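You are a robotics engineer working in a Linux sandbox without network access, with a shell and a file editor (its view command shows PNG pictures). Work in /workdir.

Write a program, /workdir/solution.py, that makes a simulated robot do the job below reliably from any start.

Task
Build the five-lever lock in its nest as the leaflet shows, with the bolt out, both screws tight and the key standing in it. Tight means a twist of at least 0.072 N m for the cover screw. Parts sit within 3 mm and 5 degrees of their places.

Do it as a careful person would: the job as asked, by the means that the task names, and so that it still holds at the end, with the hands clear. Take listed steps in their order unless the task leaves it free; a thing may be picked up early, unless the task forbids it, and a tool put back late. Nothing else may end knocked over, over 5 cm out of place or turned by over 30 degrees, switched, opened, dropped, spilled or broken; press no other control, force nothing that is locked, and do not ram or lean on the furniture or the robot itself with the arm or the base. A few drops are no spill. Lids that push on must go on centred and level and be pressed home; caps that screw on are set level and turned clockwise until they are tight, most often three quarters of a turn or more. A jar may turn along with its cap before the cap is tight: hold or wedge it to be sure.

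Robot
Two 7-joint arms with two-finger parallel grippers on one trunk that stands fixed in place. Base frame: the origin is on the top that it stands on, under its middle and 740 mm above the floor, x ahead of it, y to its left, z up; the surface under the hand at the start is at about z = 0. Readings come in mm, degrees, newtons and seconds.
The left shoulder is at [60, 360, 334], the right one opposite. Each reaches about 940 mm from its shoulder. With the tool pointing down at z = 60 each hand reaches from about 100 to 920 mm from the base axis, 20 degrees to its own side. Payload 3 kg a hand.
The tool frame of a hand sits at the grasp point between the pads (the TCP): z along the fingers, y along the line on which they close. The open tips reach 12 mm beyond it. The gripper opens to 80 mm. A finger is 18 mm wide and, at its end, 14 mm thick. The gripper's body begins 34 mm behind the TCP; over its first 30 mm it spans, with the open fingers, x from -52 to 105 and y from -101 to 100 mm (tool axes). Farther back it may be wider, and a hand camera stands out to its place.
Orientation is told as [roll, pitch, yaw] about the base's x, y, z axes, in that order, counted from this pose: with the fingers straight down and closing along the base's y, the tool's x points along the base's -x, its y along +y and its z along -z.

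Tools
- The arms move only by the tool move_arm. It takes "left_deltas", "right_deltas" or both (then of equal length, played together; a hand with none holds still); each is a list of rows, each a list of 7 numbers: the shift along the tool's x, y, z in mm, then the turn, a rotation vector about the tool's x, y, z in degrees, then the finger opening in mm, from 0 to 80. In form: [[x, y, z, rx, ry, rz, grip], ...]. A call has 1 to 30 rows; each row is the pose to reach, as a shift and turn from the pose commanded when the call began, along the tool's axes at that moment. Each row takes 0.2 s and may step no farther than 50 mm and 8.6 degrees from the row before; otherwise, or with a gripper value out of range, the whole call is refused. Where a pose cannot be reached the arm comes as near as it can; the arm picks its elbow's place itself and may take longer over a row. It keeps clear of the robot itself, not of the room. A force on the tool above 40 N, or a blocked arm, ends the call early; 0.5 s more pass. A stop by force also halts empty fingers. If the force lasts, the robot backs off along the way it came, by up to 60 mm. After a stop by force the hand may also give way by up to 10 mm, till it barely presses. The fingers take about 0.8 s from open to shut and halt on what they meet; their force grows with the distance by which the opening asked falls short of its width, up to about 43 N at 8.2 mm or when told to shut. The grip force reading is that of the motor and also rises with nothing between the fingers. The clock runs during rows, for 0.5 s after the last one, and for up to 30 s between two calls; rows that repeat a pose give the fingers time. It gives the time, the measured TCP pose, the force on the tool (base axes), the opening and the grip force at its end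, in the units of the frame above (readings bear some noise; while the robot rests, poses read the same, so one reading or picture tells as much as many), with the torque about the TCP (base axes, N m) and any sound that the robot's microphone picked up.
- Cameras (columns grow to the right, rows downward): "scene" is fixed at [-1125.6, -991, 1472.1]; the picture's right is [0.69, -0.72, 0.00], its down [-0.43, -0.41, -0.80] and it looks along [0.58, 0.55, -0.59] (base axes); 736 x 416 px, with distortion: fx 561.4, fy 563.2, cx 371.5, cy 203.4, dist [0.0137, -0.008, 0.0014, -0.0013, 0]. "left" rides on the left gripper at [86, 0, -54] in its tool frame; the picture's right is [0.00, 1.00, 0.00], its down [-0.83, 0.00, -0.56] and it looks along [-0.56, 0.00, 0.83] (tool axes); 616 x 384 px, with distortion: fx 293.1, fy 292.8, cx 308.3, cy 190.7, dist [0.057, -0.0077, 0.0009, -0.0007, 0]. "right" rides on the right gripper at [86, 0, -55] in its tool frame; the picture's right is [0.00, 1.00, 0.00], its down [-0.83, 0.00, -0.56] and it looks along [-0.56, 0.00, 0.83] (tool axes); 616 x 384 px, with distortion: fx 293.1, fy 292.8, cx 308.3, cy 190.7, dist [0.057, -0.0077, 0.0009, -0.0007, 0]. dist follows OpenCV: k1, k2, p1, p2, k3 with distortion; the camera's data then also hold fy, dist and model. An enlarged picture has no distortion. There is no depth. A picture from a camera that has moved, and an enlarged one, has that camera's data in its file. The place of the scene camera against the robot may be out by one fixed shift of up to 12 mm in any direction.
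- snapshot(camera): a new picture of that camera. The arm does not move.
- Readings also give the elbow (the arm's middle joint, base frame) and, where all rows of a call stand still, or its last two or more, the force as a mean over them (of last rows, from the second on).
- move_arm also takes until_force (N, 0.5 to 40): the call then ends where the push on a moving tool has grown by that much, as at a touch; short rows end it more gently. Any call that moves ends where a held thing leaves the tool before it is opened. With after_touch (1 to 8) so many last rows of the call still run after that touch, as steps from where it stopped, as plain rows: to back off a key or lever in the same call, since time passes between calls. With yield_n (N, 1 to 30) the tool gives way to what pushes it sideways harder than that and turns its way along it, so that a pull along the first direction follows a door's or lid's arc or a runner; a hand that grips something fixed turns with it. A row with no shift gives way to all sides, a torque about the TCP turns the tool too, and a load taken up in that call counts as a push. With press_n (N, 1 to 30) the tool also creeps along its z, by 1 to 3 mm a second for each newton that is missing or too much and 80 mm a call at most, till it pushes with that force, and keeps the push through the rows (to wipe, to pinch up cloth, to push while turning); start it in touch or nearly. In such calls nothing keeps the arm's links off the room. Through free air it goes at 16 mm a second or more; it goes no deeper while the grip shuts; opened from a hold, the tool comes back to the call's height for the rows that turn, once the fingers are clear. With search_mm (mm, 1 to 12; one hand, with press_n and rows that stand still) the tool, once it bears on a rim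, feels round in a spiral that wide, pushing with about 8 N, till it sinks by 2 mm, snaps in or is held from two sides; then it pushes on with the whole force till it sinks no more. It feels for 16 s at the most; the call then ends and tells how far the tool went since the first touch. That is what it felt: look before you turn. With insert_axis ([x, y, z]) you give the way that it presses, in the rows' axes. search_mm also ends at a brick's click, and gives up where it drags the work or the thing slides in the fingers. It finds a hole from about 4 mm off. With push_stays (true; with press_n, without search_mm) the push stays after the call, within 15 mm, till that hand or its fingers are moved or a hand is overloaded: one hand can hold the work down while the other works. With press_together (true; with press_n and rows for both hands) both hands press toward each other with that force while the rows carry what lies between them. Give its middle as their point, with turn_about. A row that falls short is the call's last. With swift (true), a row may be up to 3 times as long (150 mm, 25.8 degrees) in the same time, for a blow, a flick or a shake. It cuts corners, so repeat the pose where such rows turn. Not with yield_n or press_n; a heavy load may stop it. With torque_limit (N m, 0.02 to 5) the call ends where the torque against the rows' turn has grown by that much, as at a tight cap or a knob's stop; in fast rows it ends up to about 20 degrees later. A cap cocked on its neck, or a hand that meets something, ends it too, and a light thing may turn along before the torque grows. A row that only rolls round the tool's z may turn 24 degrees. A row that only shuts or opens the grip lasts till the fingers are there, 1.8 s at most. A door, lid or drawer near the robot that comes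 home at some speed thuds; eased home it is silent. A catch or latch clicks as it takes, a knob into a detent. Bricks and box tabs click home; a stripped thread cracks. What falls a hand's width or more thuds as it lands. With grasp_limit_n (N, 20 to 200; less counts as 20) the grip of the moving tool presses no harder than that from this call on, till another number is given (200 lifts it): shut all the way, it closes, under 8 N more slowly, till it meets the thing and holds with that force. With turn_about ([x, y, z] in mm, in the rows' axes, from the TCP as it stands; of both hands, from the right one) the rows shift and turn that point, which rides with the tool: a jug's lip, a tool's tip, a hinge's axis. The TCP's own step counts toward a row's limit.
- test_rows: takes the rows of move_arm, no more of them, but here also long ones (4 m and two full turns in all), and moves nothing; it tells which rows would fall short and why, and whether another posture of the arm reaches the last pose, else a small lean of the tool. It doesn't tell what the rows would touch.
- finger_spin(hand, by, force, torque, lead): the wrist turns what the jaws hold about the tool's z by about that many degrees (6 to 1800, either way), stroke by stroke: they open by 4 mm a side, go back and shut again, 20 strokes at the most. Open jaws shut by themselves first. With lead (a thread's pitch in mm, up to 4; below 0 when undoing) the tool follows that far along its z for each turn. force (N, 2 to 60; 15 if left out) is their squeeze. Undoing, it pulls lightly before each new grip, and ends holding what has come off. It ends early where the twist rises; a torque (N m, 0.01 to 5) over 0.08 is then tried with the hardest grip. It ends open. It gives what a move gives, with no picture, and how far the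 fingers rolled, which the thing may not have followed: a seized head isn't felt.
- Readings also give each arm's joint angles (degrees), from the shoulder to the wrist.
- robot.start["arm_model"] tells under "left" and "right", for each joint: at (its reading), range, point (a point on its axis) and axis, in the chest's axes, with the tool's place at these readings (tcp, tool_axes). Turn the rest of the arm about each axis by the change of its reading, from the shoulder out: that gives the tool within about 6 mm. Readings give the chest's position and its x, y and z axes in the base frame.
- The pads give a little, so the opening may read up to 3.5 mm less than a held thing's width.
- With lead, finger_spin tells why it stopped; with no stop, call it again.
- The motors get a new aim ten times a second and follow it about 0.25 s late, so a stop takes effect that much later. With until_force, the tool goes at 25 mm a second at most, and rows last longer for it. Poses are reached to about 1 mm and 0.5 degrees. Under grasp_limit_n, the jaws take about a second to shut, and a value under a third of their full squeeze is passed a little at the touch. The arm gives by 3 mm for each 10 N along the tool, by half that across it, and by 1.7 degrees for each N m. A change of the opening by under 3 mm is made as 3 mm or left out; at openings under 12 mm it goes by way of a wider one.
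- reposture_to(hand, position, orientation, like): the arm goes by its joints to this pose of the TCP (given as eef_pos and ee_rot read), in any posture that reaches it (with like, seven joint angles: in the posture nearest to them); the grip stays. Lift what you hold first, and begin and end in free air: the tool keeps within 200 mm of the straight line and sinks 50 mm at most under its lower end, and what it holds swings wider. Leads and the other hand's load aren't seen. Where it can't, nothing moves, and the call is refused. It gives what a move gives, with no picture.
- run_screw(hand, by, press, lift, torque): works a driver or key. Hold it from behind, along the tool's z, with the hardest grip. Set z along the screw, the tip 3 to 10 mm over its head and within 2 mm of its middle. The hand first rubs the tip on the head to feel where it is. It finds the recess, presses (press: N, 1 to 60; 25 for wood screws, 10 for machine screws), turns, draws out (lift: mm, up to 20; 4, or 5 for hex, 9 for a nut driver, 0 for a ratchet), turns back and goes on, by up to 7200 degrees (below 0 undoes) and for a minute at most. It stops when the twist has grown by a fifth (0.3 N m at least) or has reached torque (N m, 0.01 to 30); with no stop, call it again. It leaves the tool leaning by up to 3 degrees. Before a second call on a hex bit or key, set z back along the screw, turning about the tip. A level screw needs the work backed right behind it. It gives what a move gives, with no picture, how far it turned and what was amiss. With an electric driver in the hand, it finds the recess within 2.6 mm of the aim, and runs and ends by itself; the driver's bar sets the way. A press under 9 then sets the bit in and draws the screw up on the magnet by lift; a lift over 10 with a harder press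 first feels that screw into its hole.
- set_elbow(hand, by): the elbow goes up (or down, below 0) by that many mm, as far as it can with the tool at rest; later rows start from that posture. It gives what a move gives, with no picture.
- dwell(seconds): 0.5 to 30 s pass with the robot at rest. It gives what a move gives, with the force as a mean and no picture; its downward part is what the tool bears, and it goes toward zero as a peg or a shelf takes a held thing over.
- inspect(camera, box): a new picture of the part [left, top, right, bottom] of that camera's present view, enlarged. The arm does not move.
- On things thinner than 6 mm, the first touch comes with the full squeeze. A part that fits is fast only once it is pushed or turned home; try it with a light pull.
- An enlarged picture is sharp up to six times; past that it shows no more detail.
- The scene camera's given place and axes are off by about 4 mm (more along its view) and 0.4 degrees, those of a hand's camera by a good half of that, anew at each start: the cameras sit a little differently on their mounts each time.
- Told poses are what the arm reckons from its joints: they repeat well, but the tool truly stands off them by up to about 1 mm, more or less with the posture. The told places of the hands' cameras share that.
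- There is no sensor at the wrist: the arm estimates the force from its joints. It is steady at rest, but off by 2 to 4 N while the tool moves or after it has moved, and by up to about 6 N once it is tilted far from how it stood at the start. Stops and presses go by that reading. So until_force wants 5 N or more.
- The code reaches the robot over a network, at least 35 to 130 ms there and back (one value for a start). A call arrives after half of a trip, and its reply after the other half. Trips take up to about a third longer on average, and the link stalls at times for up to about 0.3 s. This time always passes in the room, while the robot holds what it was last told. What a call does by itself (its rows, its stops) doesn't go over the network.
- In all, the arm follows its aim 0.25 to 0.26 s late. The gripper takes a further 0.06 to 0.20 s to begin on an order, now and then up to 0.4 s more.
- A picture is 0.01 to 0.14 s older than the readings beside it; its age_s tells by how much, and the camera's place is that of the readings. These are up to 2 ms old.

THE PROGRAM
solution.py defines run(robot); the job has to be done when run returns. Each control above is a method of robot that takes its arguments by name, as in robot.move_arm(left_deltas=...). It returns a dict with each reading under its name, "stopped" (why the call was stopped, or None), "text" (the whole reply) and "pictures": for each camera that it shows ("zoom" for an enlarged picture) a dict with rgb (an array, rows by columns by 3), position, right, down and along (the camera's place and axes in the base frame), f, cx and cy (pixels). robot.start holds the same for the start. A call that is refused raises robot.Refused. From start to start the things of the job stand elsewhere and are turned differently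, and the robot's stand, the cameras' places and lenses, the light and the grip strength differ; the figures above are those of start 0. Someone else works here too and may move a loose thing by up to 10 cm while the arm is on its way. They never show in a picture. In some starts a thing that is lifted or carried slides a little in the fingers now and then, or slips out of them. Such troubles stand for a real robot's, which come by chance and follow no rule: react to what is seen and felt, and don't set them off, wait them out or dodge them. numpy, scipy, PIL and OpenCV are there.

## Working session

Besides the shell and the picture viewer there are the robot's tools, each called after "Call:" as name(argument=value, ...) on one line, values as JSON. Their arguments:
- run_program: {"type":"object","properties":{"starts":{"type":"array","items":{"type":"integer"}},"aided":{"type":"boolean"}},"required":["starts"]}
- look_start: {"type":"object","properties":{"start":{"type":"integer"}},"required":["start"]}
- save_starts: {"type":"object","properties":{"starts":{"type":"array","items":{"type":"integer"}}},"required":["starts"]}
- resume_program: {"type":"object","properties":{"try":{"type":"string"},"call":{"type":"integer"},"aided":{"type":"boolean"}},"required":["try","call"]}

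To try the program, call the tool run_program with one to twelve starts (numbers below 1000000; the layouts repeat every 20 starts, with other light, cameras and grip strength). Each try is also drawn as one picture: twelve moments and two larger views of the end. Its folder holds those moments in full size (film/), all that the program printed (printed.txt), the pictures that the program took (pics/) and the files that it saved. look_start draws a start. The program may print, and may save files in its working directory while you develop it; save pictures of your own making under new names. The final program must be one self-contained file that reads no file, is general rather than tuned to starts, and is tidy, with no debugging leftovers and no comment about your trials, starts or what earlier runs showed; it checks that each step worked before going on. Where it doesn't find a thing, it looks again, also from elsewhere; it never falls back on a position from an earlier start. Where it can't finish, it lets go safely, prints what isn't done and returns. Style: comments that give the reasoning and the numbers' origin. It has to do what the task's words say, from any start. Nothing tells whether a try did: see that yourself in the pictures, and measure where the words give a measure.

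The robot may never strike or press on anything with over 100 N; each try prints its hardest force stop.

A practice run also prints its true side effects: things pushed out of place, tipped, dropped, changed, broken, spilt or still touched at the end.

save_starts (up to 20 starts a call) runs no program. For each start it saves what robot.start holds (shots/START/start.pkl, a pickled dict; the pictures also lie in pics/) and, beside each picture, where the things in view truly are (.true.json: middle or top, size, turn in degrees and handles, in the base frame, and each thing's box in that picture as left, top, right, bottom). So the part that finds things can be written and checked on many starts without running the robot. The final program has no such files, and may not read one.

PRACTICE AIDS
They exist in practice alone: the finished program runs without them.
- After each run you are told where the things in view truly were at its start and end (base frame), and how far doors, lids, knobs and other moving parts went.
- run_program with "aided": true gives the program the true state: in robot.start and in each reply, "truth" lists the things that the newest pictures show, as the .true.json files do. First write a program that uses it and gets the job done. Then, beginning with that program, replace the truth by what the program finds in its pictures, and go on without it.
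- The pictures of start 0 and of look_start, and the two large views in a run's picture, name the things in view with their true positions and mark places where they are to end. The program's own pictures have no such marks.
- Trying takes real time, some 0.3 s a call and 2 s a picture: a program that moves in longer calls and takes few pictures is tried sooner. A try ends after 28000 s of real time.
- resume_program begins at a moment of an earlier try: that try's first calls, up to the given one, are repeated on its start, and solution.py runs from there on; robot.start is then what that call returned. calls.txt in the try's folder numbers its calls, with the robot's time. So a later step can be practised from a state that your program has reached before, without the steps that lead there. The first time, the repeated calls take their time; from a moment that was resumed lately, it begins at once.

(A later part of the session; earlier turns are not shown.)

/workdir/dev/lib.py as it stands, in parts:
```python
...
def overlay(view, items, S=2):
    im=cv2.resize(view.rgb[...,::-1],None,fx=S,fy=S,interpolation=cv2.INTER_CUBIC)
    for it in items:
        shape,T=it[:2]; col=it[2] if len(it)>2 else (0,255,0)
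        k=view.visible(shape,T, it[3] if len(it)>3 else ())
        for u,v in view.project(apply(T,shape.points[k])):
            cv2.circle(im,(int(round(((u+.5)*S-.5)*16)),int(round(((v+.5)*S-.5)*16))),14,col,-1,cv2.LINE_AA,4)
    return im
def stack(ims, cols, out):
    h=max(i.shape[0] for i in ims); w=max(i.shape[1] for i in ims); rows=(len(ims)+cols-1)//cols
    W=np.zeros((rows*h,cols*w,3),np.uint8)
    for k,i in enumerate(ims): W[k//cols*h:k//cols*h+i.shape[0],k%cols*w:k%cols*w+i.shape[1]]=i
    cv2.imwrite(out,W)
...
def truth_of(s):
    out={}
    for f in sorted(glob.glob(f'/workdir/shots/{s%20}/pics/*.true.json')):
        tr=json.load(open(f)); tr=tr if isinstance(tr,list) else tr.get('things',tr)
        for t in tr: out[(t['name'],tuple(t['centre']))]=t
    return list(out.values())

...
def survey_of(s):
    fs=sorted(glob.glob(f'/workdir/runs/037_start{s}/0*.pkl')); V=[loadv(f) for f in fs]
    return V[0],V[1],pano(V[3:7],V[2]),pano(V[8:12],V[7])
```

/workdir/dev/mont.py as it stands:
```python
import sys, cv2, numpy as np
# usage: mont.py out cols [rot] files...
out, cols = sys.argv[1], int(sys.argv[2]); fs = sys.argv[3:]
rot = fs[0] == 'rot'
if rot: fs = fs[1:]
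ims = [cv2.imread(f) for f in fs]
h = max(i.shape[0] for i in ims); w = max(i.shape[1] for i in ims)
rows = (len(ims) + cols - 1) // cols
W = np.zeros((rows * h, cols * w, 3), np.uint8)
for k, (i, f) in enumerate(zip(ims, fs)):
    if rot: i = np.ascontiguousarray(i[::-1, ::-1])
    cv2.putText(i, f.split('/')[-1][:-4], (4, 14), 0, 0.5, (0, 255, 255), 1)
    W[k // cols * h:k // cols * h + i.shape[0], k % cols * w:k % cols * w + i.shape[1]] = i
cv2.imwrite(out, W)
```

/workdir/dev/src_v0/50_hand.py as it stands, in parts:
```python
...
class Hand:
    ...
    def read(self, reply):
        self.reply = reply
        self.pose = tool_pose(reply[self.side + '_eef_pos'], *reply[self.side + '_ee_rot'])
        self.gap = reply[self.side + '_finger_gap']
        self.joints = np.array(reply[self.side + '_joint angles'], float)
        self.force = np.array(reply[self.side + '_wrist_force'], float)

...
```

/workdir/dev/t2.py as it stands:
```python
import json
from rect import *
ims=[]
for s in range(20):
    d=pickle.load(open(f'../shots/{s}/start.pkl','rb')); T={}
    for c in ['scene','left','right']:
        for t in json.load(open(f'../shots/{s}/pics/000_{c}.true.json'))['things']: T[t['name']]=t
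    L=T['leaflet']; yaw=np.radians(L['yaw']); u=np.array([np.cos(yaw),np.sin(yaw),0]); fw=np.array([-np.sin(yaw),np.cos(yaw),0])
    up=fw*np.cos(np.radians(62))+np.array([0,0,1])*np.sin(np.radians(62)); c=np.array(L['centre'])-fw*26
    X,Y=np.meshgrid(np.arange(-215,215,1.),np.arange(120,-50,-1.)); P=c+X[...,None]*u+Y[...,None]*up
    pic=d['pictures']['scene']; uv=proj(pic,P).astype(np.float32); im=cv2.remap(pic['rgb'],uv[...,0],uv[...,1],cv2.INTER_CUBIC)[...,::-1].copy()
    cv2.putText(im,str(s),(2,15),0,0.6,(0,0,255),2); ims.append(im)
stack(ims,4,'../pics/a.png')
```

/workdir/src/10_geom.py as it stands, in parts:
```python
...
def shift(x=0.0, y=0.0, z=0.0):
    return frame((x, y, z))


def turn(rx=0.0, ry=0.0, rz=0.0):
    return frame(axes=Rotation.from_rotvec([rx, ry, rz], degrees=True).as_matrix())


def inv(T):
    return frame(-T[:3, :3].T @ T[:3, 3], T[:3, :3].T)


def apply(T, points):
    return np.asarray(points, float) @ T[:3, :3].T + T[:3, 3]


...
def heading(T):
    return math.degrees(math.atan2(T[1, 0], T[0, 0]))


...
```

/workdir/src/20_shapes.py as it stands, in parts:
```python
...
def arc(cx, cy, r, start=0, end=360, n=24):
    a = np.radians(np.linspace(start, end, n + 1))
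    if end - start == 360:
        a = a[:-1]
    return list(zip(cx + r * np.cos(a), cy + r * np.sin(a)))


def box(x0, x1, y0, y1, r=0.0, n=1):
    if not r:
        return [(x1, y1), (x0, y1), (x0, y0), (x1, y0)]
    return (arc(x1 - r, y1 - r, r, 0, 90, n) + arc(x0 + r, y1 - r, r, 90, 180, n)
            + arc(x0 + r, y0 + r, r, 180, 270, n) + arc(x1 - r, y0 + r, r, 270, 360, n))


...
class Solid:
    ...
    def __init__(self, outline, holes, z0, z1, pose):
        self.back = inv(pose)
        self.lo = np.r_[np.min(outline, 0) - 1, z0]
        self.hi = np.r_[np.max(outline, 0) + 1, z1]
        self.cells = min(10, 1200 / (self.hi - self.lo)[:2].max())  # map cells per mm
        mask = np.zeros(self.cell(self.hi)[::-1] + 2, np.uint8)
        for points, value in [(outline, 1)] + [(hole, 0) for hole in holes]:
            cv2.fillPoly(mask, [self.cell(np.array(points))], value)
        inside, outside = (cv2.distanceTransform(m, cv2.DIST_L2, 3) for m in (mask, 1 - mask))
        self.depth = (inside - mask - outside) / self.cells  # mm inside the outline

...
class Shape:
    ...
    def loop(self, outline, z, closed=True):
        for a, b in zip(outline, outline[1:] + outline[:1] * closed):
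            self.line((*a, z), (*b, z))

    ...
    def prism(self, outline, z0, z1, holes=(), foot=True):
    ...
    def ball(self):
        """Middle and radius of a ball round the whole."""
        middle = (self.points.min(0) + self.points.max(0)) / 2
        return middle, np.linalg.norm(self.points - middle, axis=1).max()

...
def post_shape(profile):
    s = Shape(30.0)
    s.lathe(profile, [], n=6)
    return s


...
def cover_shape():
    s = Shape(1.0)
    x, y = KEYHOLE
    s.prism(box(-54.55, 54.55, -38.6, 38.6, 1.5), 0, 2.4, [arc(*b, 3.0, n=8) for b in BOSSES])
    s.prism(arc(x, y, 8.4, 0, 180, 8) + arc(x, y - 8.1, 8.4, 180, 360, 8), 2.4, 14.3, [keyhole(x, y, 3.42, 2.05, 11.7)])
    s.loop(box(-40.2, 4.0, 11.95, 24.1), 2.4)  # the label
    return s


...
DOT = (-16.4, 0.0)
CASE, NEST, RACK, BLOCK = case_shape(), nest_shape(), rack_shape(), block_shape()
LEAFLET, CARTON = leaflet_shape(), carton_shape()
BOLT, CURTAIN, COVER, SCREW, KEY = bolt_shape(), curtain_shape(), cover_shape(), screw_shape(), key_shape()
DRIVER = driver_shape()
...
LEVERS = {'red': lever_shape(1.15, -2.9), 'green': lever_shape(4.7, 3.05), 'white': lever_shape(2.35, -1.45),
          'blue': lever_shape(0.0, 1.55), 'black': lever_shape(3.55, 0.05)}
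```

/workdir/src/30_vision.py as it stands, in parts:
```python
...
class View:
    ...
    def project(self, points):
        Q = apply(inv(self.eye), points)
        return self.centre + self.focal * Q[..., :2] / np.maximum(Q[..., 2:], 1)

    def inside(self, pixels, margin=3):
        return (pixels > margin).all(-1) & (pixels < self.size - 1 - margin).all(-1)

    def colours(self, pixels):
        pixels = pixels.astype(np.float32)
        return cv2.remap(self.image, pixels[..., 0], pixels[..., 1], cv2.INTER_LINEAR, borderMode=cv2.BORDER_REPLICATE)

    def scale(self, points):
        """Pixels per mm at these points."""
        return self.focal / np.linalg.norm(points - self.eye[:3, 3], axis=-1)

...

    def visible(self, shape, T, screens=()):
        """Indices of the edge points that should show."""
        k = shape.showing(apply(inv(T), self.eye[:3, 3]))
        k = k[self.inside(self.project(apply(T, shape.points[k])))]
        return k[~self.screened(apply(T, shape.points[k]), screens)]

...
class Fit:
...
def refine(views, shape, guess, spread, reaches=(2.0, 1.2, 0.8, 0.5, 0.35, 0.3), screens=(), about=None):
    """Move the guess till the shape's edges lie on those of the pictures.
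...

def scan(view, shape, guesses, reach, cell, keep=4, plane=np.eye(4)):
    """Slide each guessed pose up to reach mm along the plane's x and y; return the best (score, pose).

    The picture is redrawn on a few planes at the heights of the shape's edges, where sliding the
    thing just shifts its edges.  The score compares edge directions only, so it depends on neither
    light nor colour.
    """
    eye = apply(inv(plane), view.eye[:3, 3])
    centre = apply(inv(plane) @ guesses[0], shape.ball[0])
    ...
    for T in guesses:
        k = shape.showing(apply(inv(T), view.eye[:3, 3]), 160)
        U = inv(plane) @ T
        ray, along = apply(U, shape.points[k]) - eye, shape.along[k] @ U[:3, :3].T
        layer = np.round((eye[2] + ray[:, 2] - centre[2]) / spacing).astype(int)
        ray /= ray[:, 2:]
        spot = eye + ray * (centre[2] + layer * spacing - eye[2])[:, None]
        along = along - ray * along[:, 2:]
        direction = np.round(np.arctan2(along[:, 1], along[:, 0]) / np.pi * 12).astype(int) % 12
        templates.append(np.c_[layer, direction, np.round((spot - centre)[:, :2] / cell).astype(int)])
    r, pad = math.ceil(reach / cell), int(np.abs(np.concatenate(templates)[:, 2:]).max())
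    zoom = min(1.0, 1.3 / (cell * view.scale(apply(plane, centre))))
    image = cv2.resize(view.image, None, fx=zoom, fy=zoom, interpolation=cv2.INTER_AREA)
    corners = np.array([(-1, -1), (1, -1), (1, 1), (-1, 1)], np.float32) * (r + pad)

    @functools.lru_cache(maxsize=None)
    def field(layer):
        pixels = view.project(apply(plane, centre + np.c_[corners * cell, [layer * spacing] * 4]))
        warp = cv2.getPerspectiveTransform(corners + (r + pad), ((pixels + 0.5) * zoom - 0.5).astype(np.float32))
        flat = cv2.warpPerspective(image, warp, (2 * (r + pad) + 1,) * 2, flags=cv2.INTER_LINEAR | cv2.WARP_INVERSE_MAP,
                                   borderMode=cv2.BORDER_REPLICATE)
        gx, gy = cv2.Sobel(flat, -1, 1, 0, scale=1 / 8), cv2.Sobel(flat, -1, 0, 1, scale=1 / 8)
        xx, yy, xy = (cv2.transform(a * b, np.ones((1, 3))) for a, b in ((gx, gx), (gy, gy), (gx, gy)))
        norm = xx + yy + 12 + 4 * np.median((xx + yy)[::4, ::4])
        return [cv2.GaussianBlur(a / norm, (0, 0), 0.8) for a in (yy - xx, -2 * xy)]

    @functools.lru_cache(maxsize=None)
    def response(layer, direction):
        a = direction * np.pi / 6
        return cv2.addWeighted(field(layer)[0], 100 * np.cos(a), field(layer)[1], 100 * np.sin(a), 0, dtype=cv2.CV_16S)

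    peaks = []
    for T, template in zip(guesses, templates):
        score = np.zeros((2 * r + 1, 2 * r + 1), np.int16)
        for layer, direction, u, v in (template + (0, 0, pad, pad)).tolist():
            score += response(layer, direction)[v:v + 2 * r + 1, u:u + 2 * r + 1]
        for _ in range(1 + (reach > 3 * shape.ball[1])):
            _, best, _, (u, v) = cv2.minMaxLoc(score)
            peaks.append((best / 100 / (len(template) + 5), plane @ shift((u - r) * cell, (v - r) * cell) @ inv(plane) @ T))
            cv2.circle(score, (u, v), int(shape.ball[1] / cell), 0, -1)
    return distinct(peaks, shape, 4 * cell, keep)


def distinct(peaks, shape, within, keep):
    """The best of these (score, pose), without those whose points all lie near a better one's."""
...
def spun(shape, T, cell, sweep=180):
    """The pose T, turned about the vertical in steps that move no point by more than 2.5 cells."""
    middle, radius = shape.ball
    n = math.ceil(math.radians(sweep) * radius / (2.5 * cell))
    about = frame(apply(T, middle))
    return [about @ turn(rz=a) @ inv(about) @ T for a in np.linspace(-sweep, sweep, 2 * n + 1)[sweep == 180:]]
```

View /tmp/m.png

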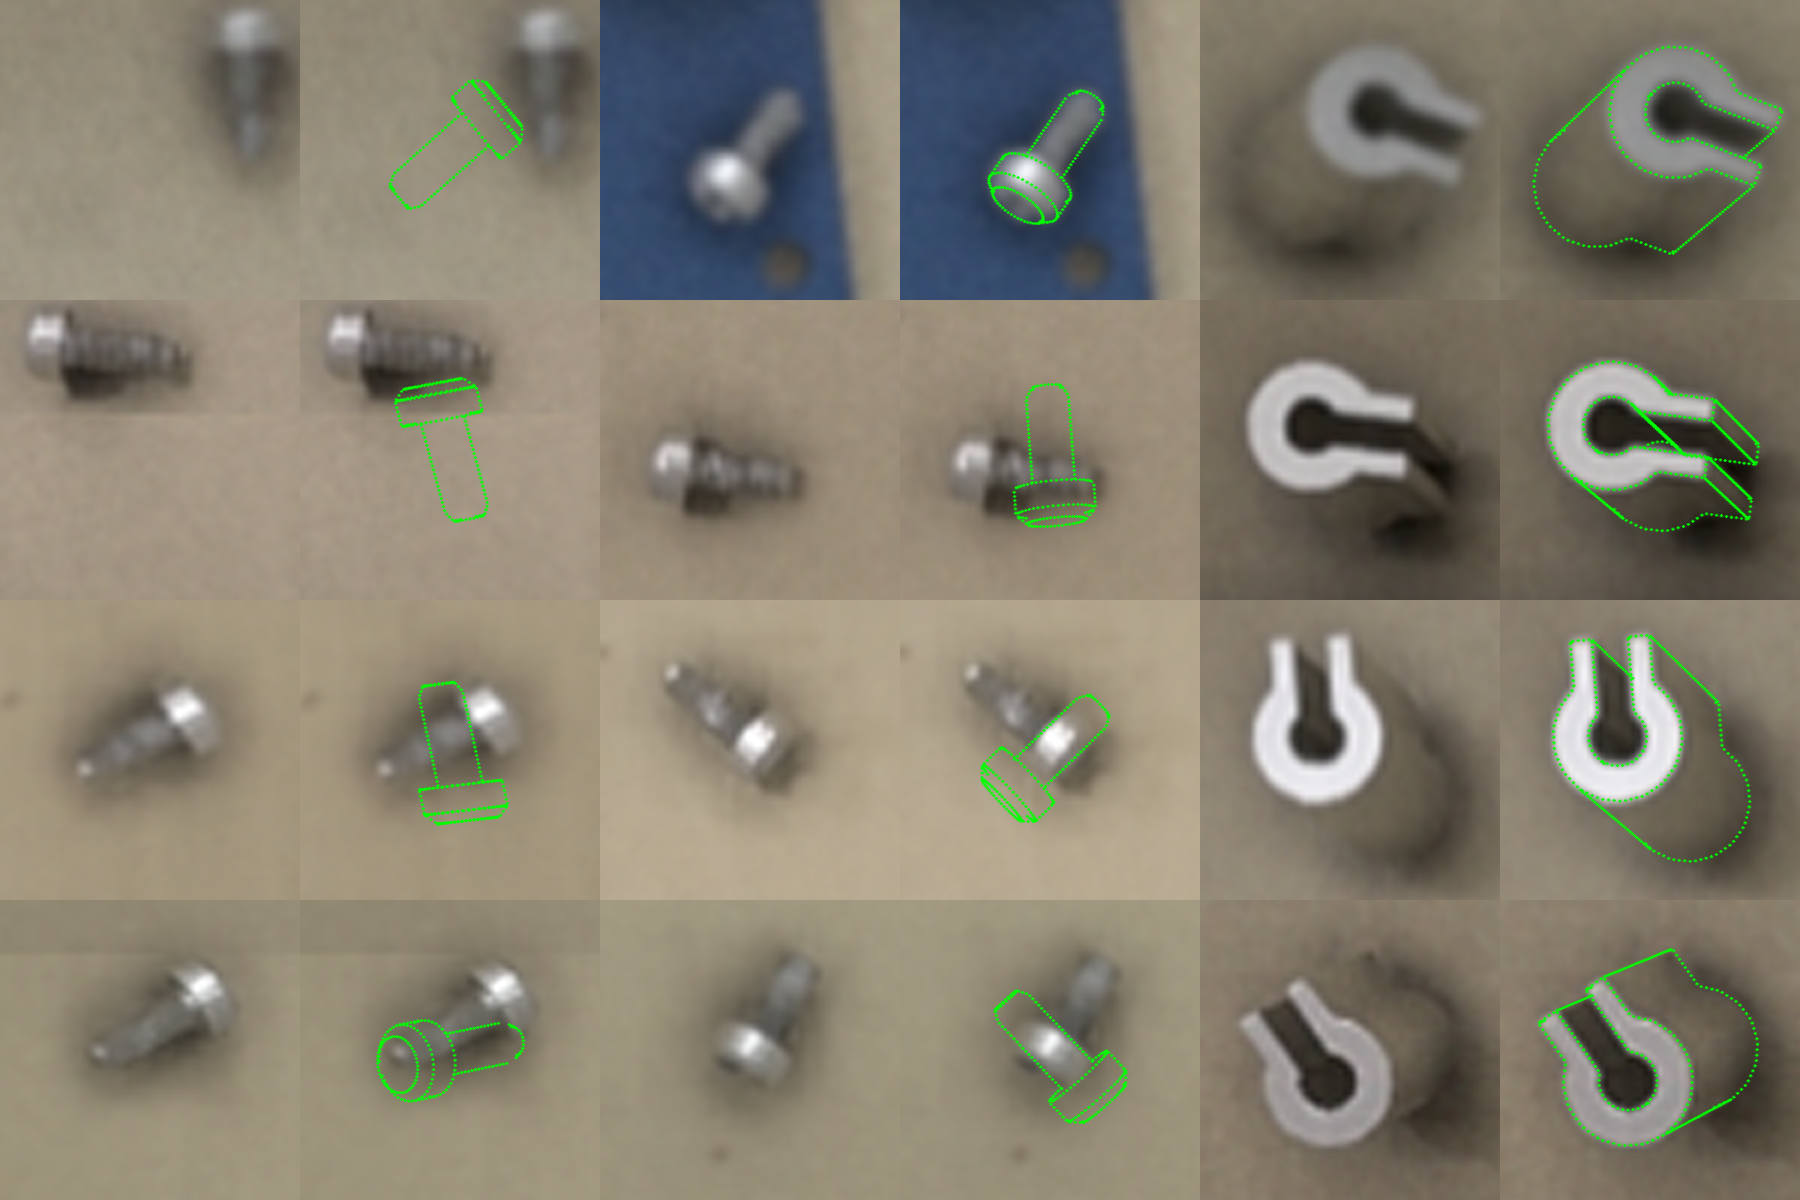

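```bash
cd /workdir; python3 - <<'E'
s=open('src/20_shapes.py').read()
s=s.replace('''        self.back = inv(pose)
        self.lo = np.r_[np.min''','''        self.back = inv(pose)
        self.corners = apply(pose, [(x, y, z) for x, y in outline for z in (z0, z1)])
        self.plain = z1 <= 3 and np.ptp(outline, axis=0).prod() > 1600  # a thin, bare plate: small things show on it
        self.lo = np.r_[np.min''')
s=s.replace('''    s.loop(box(-40.2, 4.0, 11.95, 24.1), 2.4)  # the label''','''    s.prism(box(-40.2, 4.0, 11.95, 24.1), 2.3, 2.4, foot=False)  # the label''')
open('src/20_shapes.py','w').write(s)
v=open('src/30_vision.py').read()
v=v.replace('''    def visible(self, shape, T, screens=()):
''','''    def unexplained(self, screens=(), margin=0.0):
        """A mask of the picture without the screens and so many mm round them."""
        mask = np.ones(self.size[::-1], np.uint8)
        for shape, T in [*self.screens, *screens]:
            width = int(np.clip(margin * self.scale(T[:3, 3]), 2, 12))
            for solid in shape.solids:
                if not solid.plain and apply(inv(self.eye) @ T, solid.corners)[:, 2].min() > 20:
                    hull = cv2.convexHull(self.project(apply(T, solid.corners)).astype(np.int32))
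                    cv2.fillPoly(mask, [hull], 0)
                    cv2.polylines(mask, [hull], True, 0, 2 * width)
            for pixel in self.project(apply(T, shape.points)).astype(int).tolist():
                cv2.circle(mask, pixel, width, 0, -1)
        return mask

    def visible(self, shape, T, screens=()):
''')
v=v.replace("def scan(view, shape, guesses, reach, cell, keep=4, plane=np.eye(4)):","def scan(view, shape, guesses, reach, cell, keep=4, mask=None, plane=np.eye(4)):")
v=v.replace('''        direction = np.round(np.arctan2(along[:, 1], along[:, 0]) / np.pi * 12).astype(int) % 12
        templates.append(np.c_[layer, direction, np.round((spot - centre)[:, :2] / cell).astype(int)])
    r, pad = math.ceil(reach / cell), int(np.abs(np.concatenate(templates)[:, 2:]).max())
''','''        doubled = np.exp(2j * np.arctan2(along[:, 1], along[:, 0]))
        direction = np.round(np.angle(doubled) / np.pi * 6).astype(int) % 12
        crosswise = (doubled * doubled.sum().conj()).real < 0
        templates.append(np.c_[crosswise, layer, direction, np.round((spot - centre)[:, :2] / cell).astype(int)])
    r, pad = math.ceil(reach / cell), int(np.abs(np.concatenate(templates)[:, 3:]).max())
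''')
v=v.replace('''    image = cv2.resize(view.image, None, fx=zoom, fy=zoom, interpolation=cv2.INTER_AREA)
''','''    image, mask = (cv2.resize(a, None, fx=zoom, fy=zoom, interpolation=cv2.INTER_AREA)
                   for a in (view.image, np.float32(view.unexplained() if mask is None else mask)))
''')
v=v.replace('''        flat = cv2.warpPerspective(image, warp, (2 * (r + pad) + 1,) * 2, flags=cv2.INTER_LINEAR | cv2.WARP_INVERSE_MAP,
                                   borderMode=cv2.BORDER_REPLICATE)
''','''        flat, seen = (cv2.warpPerspective(a, warp, (2 * (r + pad) + 1,) * 2, flags=cv2.INTER_LINEAR | cv2.WARP_INVERSE_MAP)
                      for a in (image, mask))
''')
v=v.replace("return [cv2.GaussianBlur(a / norm, (0, 0), 0.8) for","return [cv2.GaussianBlur(cv2.erode(seen, None) * a / norm, (0, 0), 0.8) for")
old=v[v.index("        score = np.zeros((2 * r + 1"):v.index("    return distinct(peaks")]
new='''        sums = np.zeros((2, 2 * r + 1, 2 * r + 1), np.int16)
        for group, layer, direction, u, v in (template + (0, 0, 0, pad, pad)).tolist():
            sums[group] += response(layer, direction)[v:v + 2 * r + 1, u:u + 2 * r + 1]
        # Lengthwise and crosswise edges both have to be there, or any long line would score well.
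        score = cv2.multiply(np.maximum(sums[0], 0), sums[1], dtype=cv2.CV_32F)
        full = 100 ** 2 * (np.bincount(template[:, 0], minlength=2) + 2).prod()
        for _ in range(1 + (reach > 3 * shape.ball[1])):
            _, best, _, (u, v) = cv2.minMaxLoc(score)
            peaks.append((math.sqrt(max(best, 0) / full), plane @ shift((u - r) * cell, (v - r) * cell) @ inv(plane) @ T))
            cv2.circle(score, (u, v), int(shape.ball[1] / cell), 0, -1)
'''
v=v.replace(old,new)
v+='''

def spots(view, screens, z=4.0, keep=8):
    """Places at height z where something small and unexplained shows: (strength, place), best first."""
    mask = view.unexplained(screens, 3.0)
    gx, gy = (cv2.Sobel(view.image.mean(2), -1, *order, scale=1 / 8) for order in ((1, 0), (0, 1)))
    weight = mask / (gx * gx + gy * gy + 25)
    px = view.focal / (view.eye[2, 3] - z)
    xx, yy, xy = (cv2.GaussianBlur(a * weight, (0, 0), 4 * px) for a in (gx * gx, gy * gy, gx * gy))
    strength = (xx + yy) / 2 - np.hypot((xx - yy) / 2, xy)  # great only where edges run in all directions
    found = []
    for _ in range(keep):
        _, best, _, pixel = cv2.minMaxLoc(strength)
        ray = view.eye[:3, :3] @ np.r_[(pixel - view.centre) / view.focal, 1]
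        found.append((best, view.eye[:3, 3] + ray * (z - view.eye[2, 3]) / ray[2]))
        cv2.circle(strength, pixel, int(13 * px), 0, -1)
    return found
'''
open('src/30_vision.py','w').write(v)
E
cat > /tmp/t.py <<'E'
exec(open('dev/lib.py').read())
def sweep(views, shape, rest, cell, screens, keep=4, area=((0,620),(-620,620))):
    reach=min(110*cell,160); peaks=[]
    masks={v:v.unexplained(screens) for v in views}
    xs,ys=[np.linspace(a+reach*.9,b-reach*.9,math.ceil((b-a)/(2*reach))) for a,b in area]
    for x in xs:
        for y in ys:
            view=min(views,key=lambda v:abs(v.eye[1,3]-y))
            T=shift(x,y)@shift(*-apply(rest,shape.ball[0])[:2])@rest
            if not view.inside(view.project(T[:3,3]),-60): continue
            peaks+=[(s,P,view) for s,P in scan(view,shape,spun(shape,T,cell),reach,cell,keep,masks[view])]
    peaks.sort(key=lambda p:-p[0])
    out=[]
    for s,P,view in peaks[:keep]:
        c=cell/2.5
        if c>.5: P=scan(view,shape,spun(shape,P,c,math.degrees(2.5*cell/shape.ball[1])),3*cell,c,1,masks[view])[0][1]
        f=refine([view],shape,P,(cell,cell,1,.2,.2,2),[r*max(c,1) for r in (2,1.2,.8,.5)],screens); out.append((s,f))
    return out
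BASE=post_shape([(98,0),(98,30),(75,140),(70,330)]); MAST=post_shape([(46,0),(46,40),(25,41),(25,200)])
for st in map(int,sys.argv[1:]):
    la,ra,rp,lp=survey_of(st); print('start',st)
    scr=[(BASE,shift(45,360)),(BASE,shift(45,-360)),(MAST,np.eye(4))]; P={}
    for name,views,shape,rest,cell,keep,area in (('leaflet',[la],LEAFLET,np.eye(4),8,4,((400,750),(-50,500))),('carton',[ra],CARTON,np.eye(4),4,3,((450,800),(-620,0))),
        ('nest',[lp,rp],NEST,np.eye(4),3,3,None),('rack',[lp,rp],RACK,np.eye(4),3,3,None),
        ('cover',[lp,rp],COVER,np.eye(4),2.5,3,None),('block',[lp,rp],BLOCK,np.eye(4),2.5,3,None),
        ('driver',[lp,rp],DRIVER,shift(z=6)@turn(ry=87),3,3,None),('bolt',[lp,rp],BOLT,np.eye(4),2,3,None),):
        t=time.time(); r=sweep(views,shape,rest,cell,scr,keep,*([area] if area else []))
        print(' %-8s %.1fs '%(name,time.time()-t)+' | '.join('%.2f q%.2f (%d,%d) %d'%(s,f.quality,*apply(f.pose,shape.ball[0])[:2],heading(f.pose)) for s,f in r))
        P[name]=max(r,key=lambda a:a[1].quality)[1].pose
        scr.append((shape,P[name]))
        if name=='nest': scr.append((CASE,P[name]))
    for v in (lp,rp): print('  spots',' '.join('%.3f(%d,%d)'%(s,*p[:2]) for s,p in spots(v,scr)))
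    if st==int(sys.argv[1]): stack([overlay(v,scr,1)//(2-v.unexplained(scr,3))[...,None] for v in (lp,rp)],1,'/tmp/m.png')
E
export OPENBLAS_NUM_THREADS=1; python3 /tmp/t.py 6 0
```

```text
start 6
 leaflet  0.5s 0.50 q0.93 (584,210) 4 | 0.49 q0.93 (584,210) 4 | 0.47 q0.93 (584,210) 4 | 0.46 q0.93 (584,210) 4
 carton   0.4s 0.60 q0.91 (651,-392) 85 | 0.58 q0.90 (651,-391) -94 | 0.57 q0.91 (651,-392) 85
 nest     1.3s 0.74 q0.79 (303,50) -90 | 0.74 q0.79 (303,50) 89 | 0.61 q0.54 (304,49) -91
 rack     1.7s 0.49 q0.48 (317,305) 90 | 0.48 q0.78 (308,305) -89 | 0.45 q0.78 (308,305) -89
 cover    1.3s 0.68 q0.90 (289,-140) -173 | 0.49 q0.70 (289,-140) 6 | 0.49 q0.89 (289,-140) -172
 block    0.9s 0.46 q0.72 (264,-296) 89 | 0.46 q0.74 (263,-296) -90 | 0.36 q0.38 (264,-311) 89
 driver   2.7s 0.39 q0.55 (466,-147) 86 | 0.35 q0.27 (469,-146) 94 | 0.27 q0.51 (464,-146) 83
 bolt     1.7s 0.51 q0.79 (421,89) -145 | 0.30 q0.49 (422,88) -150 | 0.29 q0.51 (420,91) -141
  spots 0.326(207,-195) 0.309(323,-111) 0.308(155,1) 0.302(141,-20) 0.302(219,-192) 0.168(152,-10) 0.138(339,-90) 0.118(374,79)
  spots 0.317(322,-111) 0.294(140,-8) 0.248(205,-201) 0.216(396,-654) 0.175(150,5) 0.173(219,-200) 0.173(150,-554) 0.155(397,-640)
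start 0
 leaflet  0.5s 0.47 q0.75 (452,390) -3 | 0.42 q0.66 (456,386) -2 | 0.39 q0.51 (453,383) 0 | 0.35 q0.51 (453,383) 0
 carton   0.5s 0.48 q0.92 (601,-341) 85 | 0.48 q0.92 (601,-341) 85 | 0.47 q0.92 (601,-341) -94
 nest     1.2s 0.69 q0.93 (251,97) -90 | 0.69 q0.93 (251,97) 89 | 0.56 q0.61 (254,97) -88
 rack     1.7s 0.56 q0.79 (257,353) -89 | 0.46 q0.35 (241,352) 90 | 0.46 q0.79 (257,353) -89
 cover    1.3s 0.76 q0.94 (214,-95) -10 | 0.52 q0.69 (214,-95) 169 | 0.42 q0.51 (215,-95) -14
 block    1.1s 0.52 q0.83 (211,-247) -89 | 0.50 q0.83 (211,-247) 90 | 0.41 q0.69 (212,-247) -91
 driver   2.9s 0.49 q0.69 (360,-107) 95 | 0.39 q0.30 (366,-105) 101 | 0.38 q0.39 (356,-107) 92
 bolt     1.4s 0.45 q0.77 (75,-111) 110 | 0.37 q0.79 (76,-111) 110 | 0.34 q0.31 (75,-107) -76
  spots 0.343(262,-20) 0.279(303,-202) 0.278(128,-101) 0.241(117,-108) 0.188(269,-9) 0.166(248,-22) 0.162(307,-190) 0.151(282,189)
  spots 0.348(368,-642) 0.337(370,-626) 0.335(251,-613) 0.333(366,-655) 0.332(304,-198) 0.330(256,-635) 0.315(355,-630) 0.310(127,-108)
```

```bash
cd /workdir; python3 - <<'E'
s=open('/tmp/t.py').read()
s=s.replace("('bolt',[lp,rp],BOLT,np.eye(4),2,3,None),)","('bolt',[lp,rp],BOLT,np.eye(4),2,3,None),('curtain',[lp,rp],CURTAIN,np.eye(4),1,3,((0,560),(-560,500))))")
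s=s.replace("""        print(' %-8s %.1fs '%(name,time.time()-t)+' | '.join('%.2f q%.2f (%d,%d) %d'%(s,f.quality,*apply(f.pose,shape.ball[0])[:2],heading(f.pose)) for s,f in r))
""","""        s,f=max(r,key=lambda a:a[1].quality); print(' %s %.2f/%.2f (%d,%d)%d'%(name[:4],s,f.quality,*apply(f.pose,shape.ball[0])[:2],heading(f.pose)),end=';')
""").replace("print('start',st)","print('start',st,end=' ')").replace("for v in (lp,rp): print('  spots'","print()\n    for v in (lp,rp): print('  spots'").replace("spots(v,scr)))","spots(v,scr) if s>.1 and p[1]>P['nest'][1,3]-580))")
open('/tmp/t.py','w').write(s)
E
export OPENBLAS_NUM_THREADS=1; (python3 /tmp/t.py 9 1 2 4 5 > /tmp/a.txt &  sed 's#/tmp/m.png#/tmp/m2.png#' /tmp/t.py > /tmp/t2.py; python3 /tmp/t2.py 0 7 8 10 > /tmp/b.txt; wait); cat /tmp/a.txt /tmp/b.txt
```

```text
start 9  leaf 0.50/0.94 (559,359)0; cart 0.51/0.93 (650,-290)85; nest 0.71/0.66 (302,149)-90; rack 0.48/0.78 (308,404)-90; cove 0.67/0.93 (131,33)139; bloc 0.54/0.87 (262,-196)-89; driv 0.26/0.32 (405,-620)88; bolt 0.26/0.85 (57,-201)-178; curt 0.54/0.54 (414,71)-66;
  spots 0.243(382,66) 0.204(388,81) 0.203(507,85) 0.168(484,93) 0.153(424,83)
  spots 0.279(381,64) 0.268(269,-298) 0.180(279,-289) 0.173(503,108)
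start 1  leaf 0.45/0.95 (529,239)0; cart 0.46/0.93 (651,-341)85; nest 0.71/0.70 (303,96)-90; rack 0.54/0.78 (307,351)-90; cove 0.32/0.45 (107,-555)-89; bloc 0.52/0.73 (262,-247)-89; driv 0.39/0.59 (444,-91)88; bolt 0.47/0.93 (370,-292)-58; curt 0.50/0.64 (163,196)75;
  spots 0.326(74,-206) 0.300(238,-48) 0.300(369,-93) 0.237(233,-61) 0.225(381,-102) 0.195(60,-198) 0.193(82,-196) 0.182(116,-152)
  spots 0.319(74,-190)
start 2  leaf 0.46/0.95 (559,301)-7; cart 0.57/0.92 (651,-391)-94; nest 0.68/0.74 (304,48)-90; rack 0.50/0.79 (307,303)-89; cove 0.70/0.92 (295,-149)-41; bloc 0.45/0.70 (262,-297)90; driv 0.43/0.47 (480,-166)125; bolt 0.56/0.84 (372,-438)-34; curt 0.47/0.57 (218,99)172;
  spots 
  spots 0.247(377,-334) 0.228(274,-405) 0.206(275,-390) 0.183(378,-322)
start 4  leaf 0.49/0.93 (584,195)5; cart 0.56/0.92 (651,-391)-94; nest 0.69/0.75 (303,47)-90; rack 0.51/0.79 (306,302)-89; cove 0.68/0.89 (413,-337)59; bloc 0.45/0.81 (262,-296)89; driv 0.42/0.58 (446,-124)90; bolt 0.59/0.85 (139,-144)129; curt 0.46/0.75 (241,-149)49;
  spots 0.298(243,-82) 0.261(386,-189) 0.213(258,-80) 0.140(387,-176) 0.121(121,-118) 0.104(162,-210)
  spots 0.307(386,-186) 0.245(243,-84) 0.166(257,-84) 0.156(382,-198)
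start 5  leaf 0.49/0.94 (571,216)2; cart 0.65/0.87 (647,-442)-95; nest 0.68/0.65 (302,-2)-89; rack 0.50/0.77 (306,252)-90; cove 0.71/0.90 (154,-224)116; bloc 0.55/0.74 (259,-348)89; driv 0.34/0.49 (556,-123)75; bolt 0.46/0.88 (122,-65)-124; curt 0.48/0.63 (163,41)-84;
  spots 0.296(404,-18) 0.176(413,-28) 0.157(164,-159)
  spots 0.329(406,-219) 0.274(405,-15) 0.195(412,-27) 0.176(236,-407) 0.164(250,-409) 0.129(399,-229)
start 0  leaf 0.47/0.75 (452,390)-3; cart 0.48/0.92 (601,-341)85; nest 0.69/0.93 (251,97)-90; rack 0.56/0.79 (257,353)-89; cove 0.76/0.94 (214,-95)-10; bloc 0.50/0.83 (211,-247)90; driv 0.49/0.69 (360,-107)95; bolt 0.37/0.79 (76,-111)110; curt 0.52/0.72 (260,-14)-76;
  spots 0.279(303,-202) 0.278(128,-101) 0.241(117,-108) 0.162(307,-190) 0.151(282,189) 0.140(269,-2) 0.119(68,-48) 0.111(279,-174)
  spots 0.332(304,-198) 0.310(127,-108)
start 7  leaf 0.52/0.95 (581,349)7; cart 0.51/0.94 (655,-290)-94; nest 0.70/0.75 (300,148)-89; rack 0.54/0.78 (306,403)-89; cove 0.69/0.90 (168,-102)-93; bloc 0.52/0.85 (264,-197)-90; driv 0.27/0.25 (236,-351)-96; bolt 0.31/0.75 (225,-330)-82; curt 0.50/0.60 (430,42)-53;
  spots 0.293(287,-1) 0.264(412,-88) 0.230(398,-80) 0.207(494,88) 0.182(293,-13) 0.158(484,81) 0.142(471,95)
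  spots 0.312(409,-92)
start 8  leaf 0.47/0.95 (500,304)15; cart 0.43/0.92 (652,-339)85; nest 0.71/0.73 (303,97)-89; rack 0.55/0.79 (307,352)-89; cove 0.74/0.95 (362,-159)-90; bloc 0.51/0.87 (262,-246)90; driv 0.26/0.30 (389,-568)92; bolt 0.52/0.69 (143,141)-97; curt 0.54/0.64 (148,-210)133;
  spots 0.305(308,-140) 0.174(314,-151) 0.129(552,-190) 0.124(550,-177) 0.117(148,142)
  spots 0.272(531,-84)
start 10  leaf 0.49/0.95 (510,287)4; cart 0.62/0.85 (651,-442)84; nest 0.72/0.74 (300,-3)-89; rack 0.53/0.78 (305,252)-89; cove 0.70/0.96 (345,-204)-86; bloc 0.52/0.70 (261,-347)89; driv 0.30/0.36 (456,-166)-89; bolt 0.44/0.58 (71,-178)106; curt 0.50/0.60 (163,47)-102;
  spots 0.297(159,-197) 0.196(478,-121) 0.170(472,-140) 0.165(169,-188) 0.127(439,-190) 0.106(432,-207) 0.106(467,-108)
  spots 0.323(163,-192) 0.273(470,-130) 0.245(404,-330) 0.203(493,-103) 0.188(154,-202) 0.186(427,-220) 0.182(392,-325)
```

View /tmp/m.png

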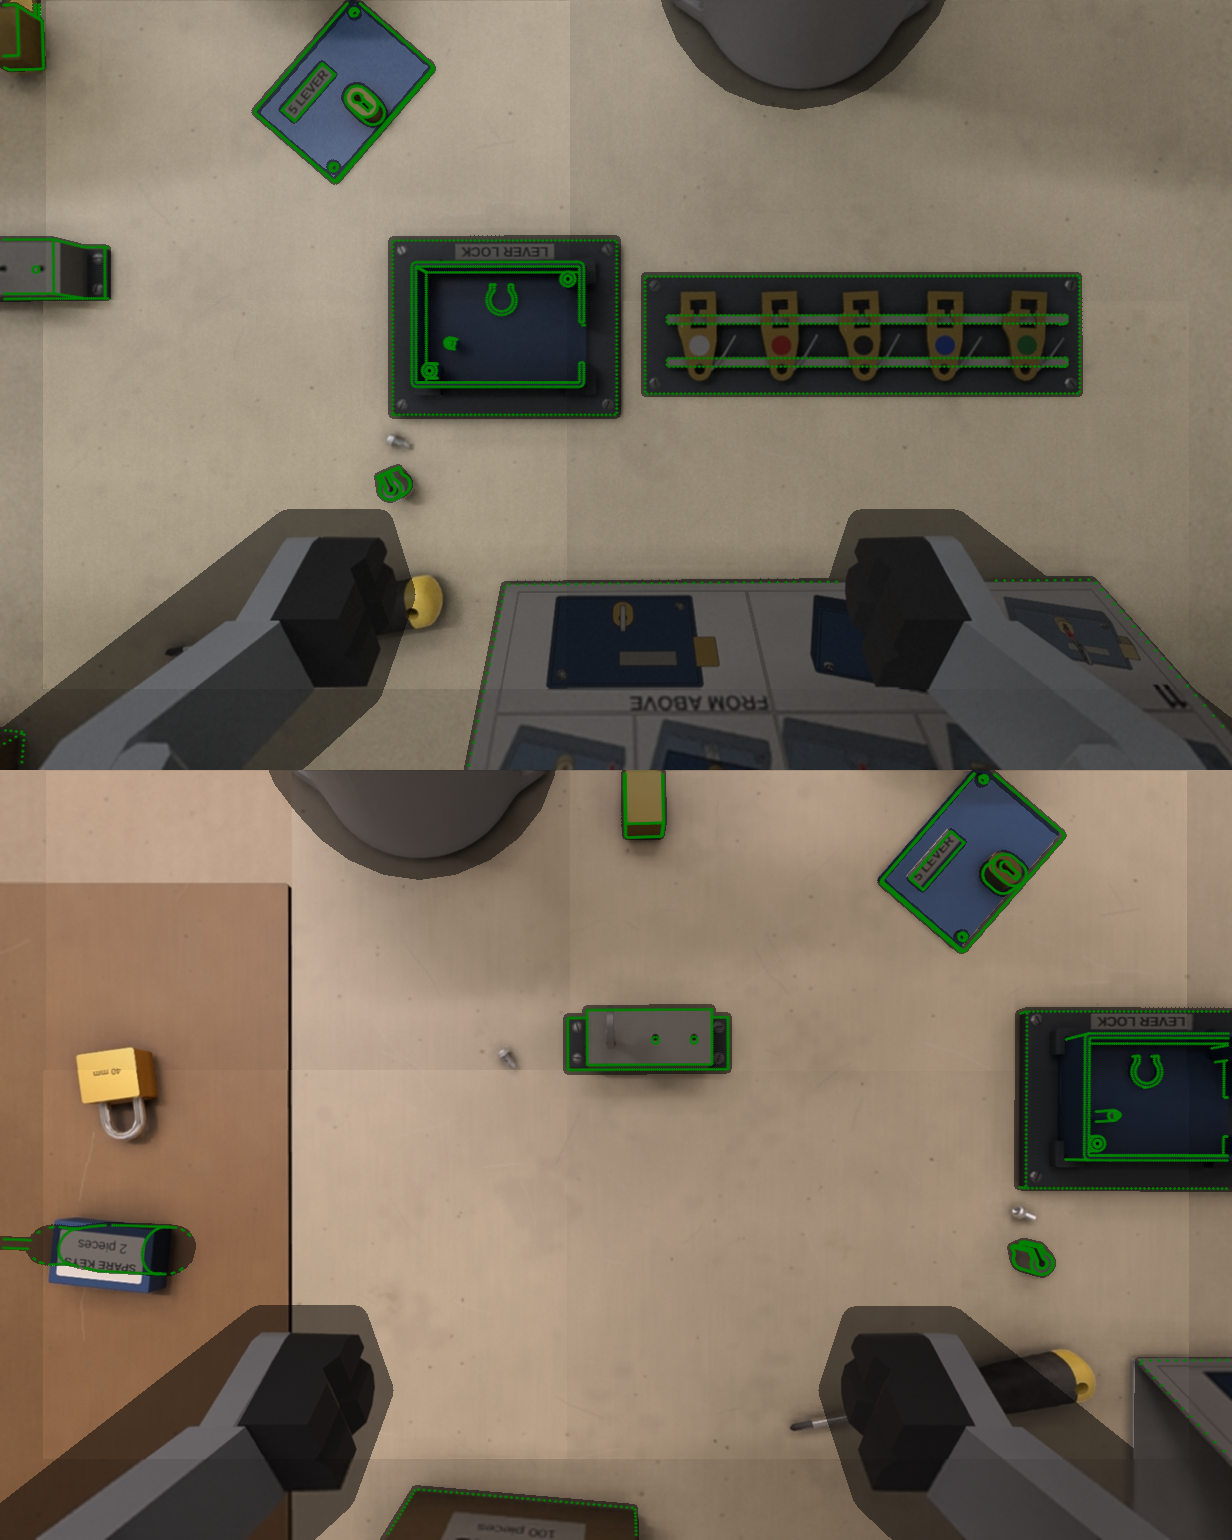

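```bash
cd /workdir; cat > /tmp/t.py <<'E'
exec(open('dev/lib.py').read())
rows={}
for st in (0,1,2,4,5,6,7,8,9,10):
    la,ra,rp,lp=survey_of(st)
    tr=truth_of(st); c=[t for t in tr if 'case' in t['name']][0]['centre']
    for name,dy in (('white',138),('red',196),('black',253),('blue',308),('green',364)):
        sh=LEVERS[name]; T=shift(c[0]+28,c[1]+dy,12)
        P=scan(lp,sh,spun(sh,T,1,15),20,1,1)[0]
        f=refine([lp],sh,P[1],(2,2,1,.3,.3,3))
        dot=np.median(lp.colours(lp.project(apply(f.pose,[(x,y,2) for r in (1.5,3,4.5) for x,y in arc(*DOT,r,n=12)]))[None])[0],0)
        br=np.median(lp.colours(lp.project(apply(f.pose,[(x,y,2) for x in np.linspace(-52,-26,12) for y in (-9,9)]))[None])[0],0)
        rows.setdefault(name,[]).append(np.r_[dot,br,P[0],f.quality])
for n,r in rows.items():
    r=np.array(r); L=np.log((r[:,:3]+5)/(r[:,3:6]+5))
    print(n,'dot',r[:,:3].mean(0),'brass',r[:,3:6].mean(0),'log',L.mean(0),L.std(0),'score',r[:,6].min(),'q',r[:,7].min())
E
python3 /tmp/t.py; grep -h "^grip\|^open" runs/035_start3/printed.txt | cut -c1-200 | head -4; ls runs/036_start3 | head -40 | tr '\n' ' '
```

```text
white dot [174.9 174.2 173.5] brass [179.1  148.9   74.85] log [-0.02  0.16  0.82] [0.1  0.11 0.13] score 0.6201755 q 0.8457315
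red dot [137.51  44.44  41.58] brass [159.72 131.07  64.14] log [-0.14 -1.01 -0.39] [0.07 0.04 0.04] score 0.58759344 q 0.8362789
black dot [39.53 38.81 39.62] brass [151.92 123.78  59.65] log [-1.26 -1.08 -0.37] [0.03 0.03 0.02] score 0.59345233 q 0.81651187
blue dot [ 38.06  60.37 129.72] brass [148.26 120.5   57.98] log [-1.27 -0.65  0.76] [0.03 0.01 0.02] score 0.58141804 q 0.810263
green dot [36.12 89.65 48.38] brass [143.29 116.48  56.22] log [-1.28 -0.25 -0.14] [0.02 0.02 0.01] score 0.5698 q 0.8003399
grip t 35.4 pos [283.5 291.6  25.4] miss [-0.42 -0.52 -0.03] ang 0.32 F [-0.9  0.2 -0.8] gap 22.9 28.9 q [ 12   9   4 170  16  21   3] None ["left joints allow a turn about the tool's z of: [250.0, -1
open t 47.6 pos [313.5 112.8  30.2] miss [-0.24 -1.31  0.76] ang 0.21 F [-1.3 -0.2  1.8] gap 26.8 0.0 q [ 31  18  14 150 -34  32 -12] None ["left joints allow a turn about the tool's z of: [220.0, -14
grip t 57.6 pos [282.8 464.   25.7] miss [-0.41 -1.1   0.07] ang 0.27 F [ 0.  -0.5 -1.4] gap 22.9 28.7 q [ -8  10 -14 168 -18  21  -8] None ["left joints allow a turn about the tool's z of: [210.0, -1
open t 68.0 pos [313.9 114.8  32.6] miss [-0.16 -0.34  0.19] ang 0.42 F [ 0.1 -0.6 -1.2] gap 26.8 0.1 q [ 28  18  17 150 -37  34 -10] None ["left joints allow a turn about the tool's z of: [220.0, -19
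001_curtain.pkl 001_curtain.png 002_lifted.pkl 002_lifted.png 003_above.pkl 003_above.png 004_case.pkl 004_case.png 005_ready.pkl 005_ready.png 006_down.pkl 006_down.png 007_placed.pkl 007_placed.png 008_cover.pkl 008_cover.png 009_lifted.pkl 009_lifted.png 010_above.pkl 010_above.png 011_case.pkl 011_case.png 012_placed.pkl 012_placed.png 013_key.pkl 013_key.png 014_key.pkl 014_key.png 015_lifted.pkl 015_lifted.png 016_bit.pkl 016_bit.png 017_bitL.pkl 017_bitL.png calls.txt film film.png pics printed.txt solution.py 
```

```bash
cd /workdir; grep -h "^grip\|^open" runs/035_start3/printed.txt | sed 's/miss.*q \[/q [/' | cut -c1-220 | head -4;  grep -h "allow" runs/036_start3/printed.txt runs/016_start3/printed.txt | sed 's/miss.*q \[/q [/' | cut -c1-220 | head -4; python3 dev/mont.py /tmp/m.png 2 runs/036_start3/013_key.png runs/036_start3/014_key.png runs/036_start3/001_curtain.png runs/036_start3/007_placed.png
```

```text
grip t 35.4 pos [283.5 291.6  25.4] q [ 12   9   4 170  16  21   3] None ["left joints allow a turn about the tool's z of: [250.0, -120.0]"]
open t 47.6 pos [313.5 112.8  30.2] q [ 31  18  14 150 -34  32 -12] None ["left joints allow a turn about the tool's z of: [220.0, -140.0]"]
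grip t 57.6 pos [282.8 464.   25.7] q [ -8  10 -14 168 -18  21  -8] None ["left joints allow a turn about the tool's z of: [210.0, -180.0]"]
open t 68.0 pos [313.9 114.8  32.6] q [ 28  18  17 150 -37  34 -10] None ["left joints allow a turn about the tool's z of: [220.0, -190.0]"]
grip t 135.8 pos [324.3 -32.7  18.1] q [ 34  24  11 148 -28  10 100] None ["right joints allow a turn about the tool's z of: [90.0, -340.0]", 'stops so far: 1, the hardest at 43 N']
OVER FAILED t 164.8 pos [ 271.4 -205.1  126.8] q [-20 -70  84 174  83  71  19] None ['right hand out of reach, approached as far as the arm can: row 11 (row 11: joint 4 at its end (1 is at the shoulder); short by 32.0 mm
grip t 172.1 pos [ 275.2 -220.6  111.4] q [-24 -81  91 174  90  81  12] None ["right joints allow a turn about the tool's z of: [100.0, -220.0]", 'stops so far: 1, the hardest at 43 N']
up t 173.8 pos [ 275.  -220.   161.4] q [-23 -88  80 173  79  90  12] None ["right joints allow a turn about the tool's z of: [100.0, -220.0]", 'stops so far: 1, the hardest at 43 N']
```

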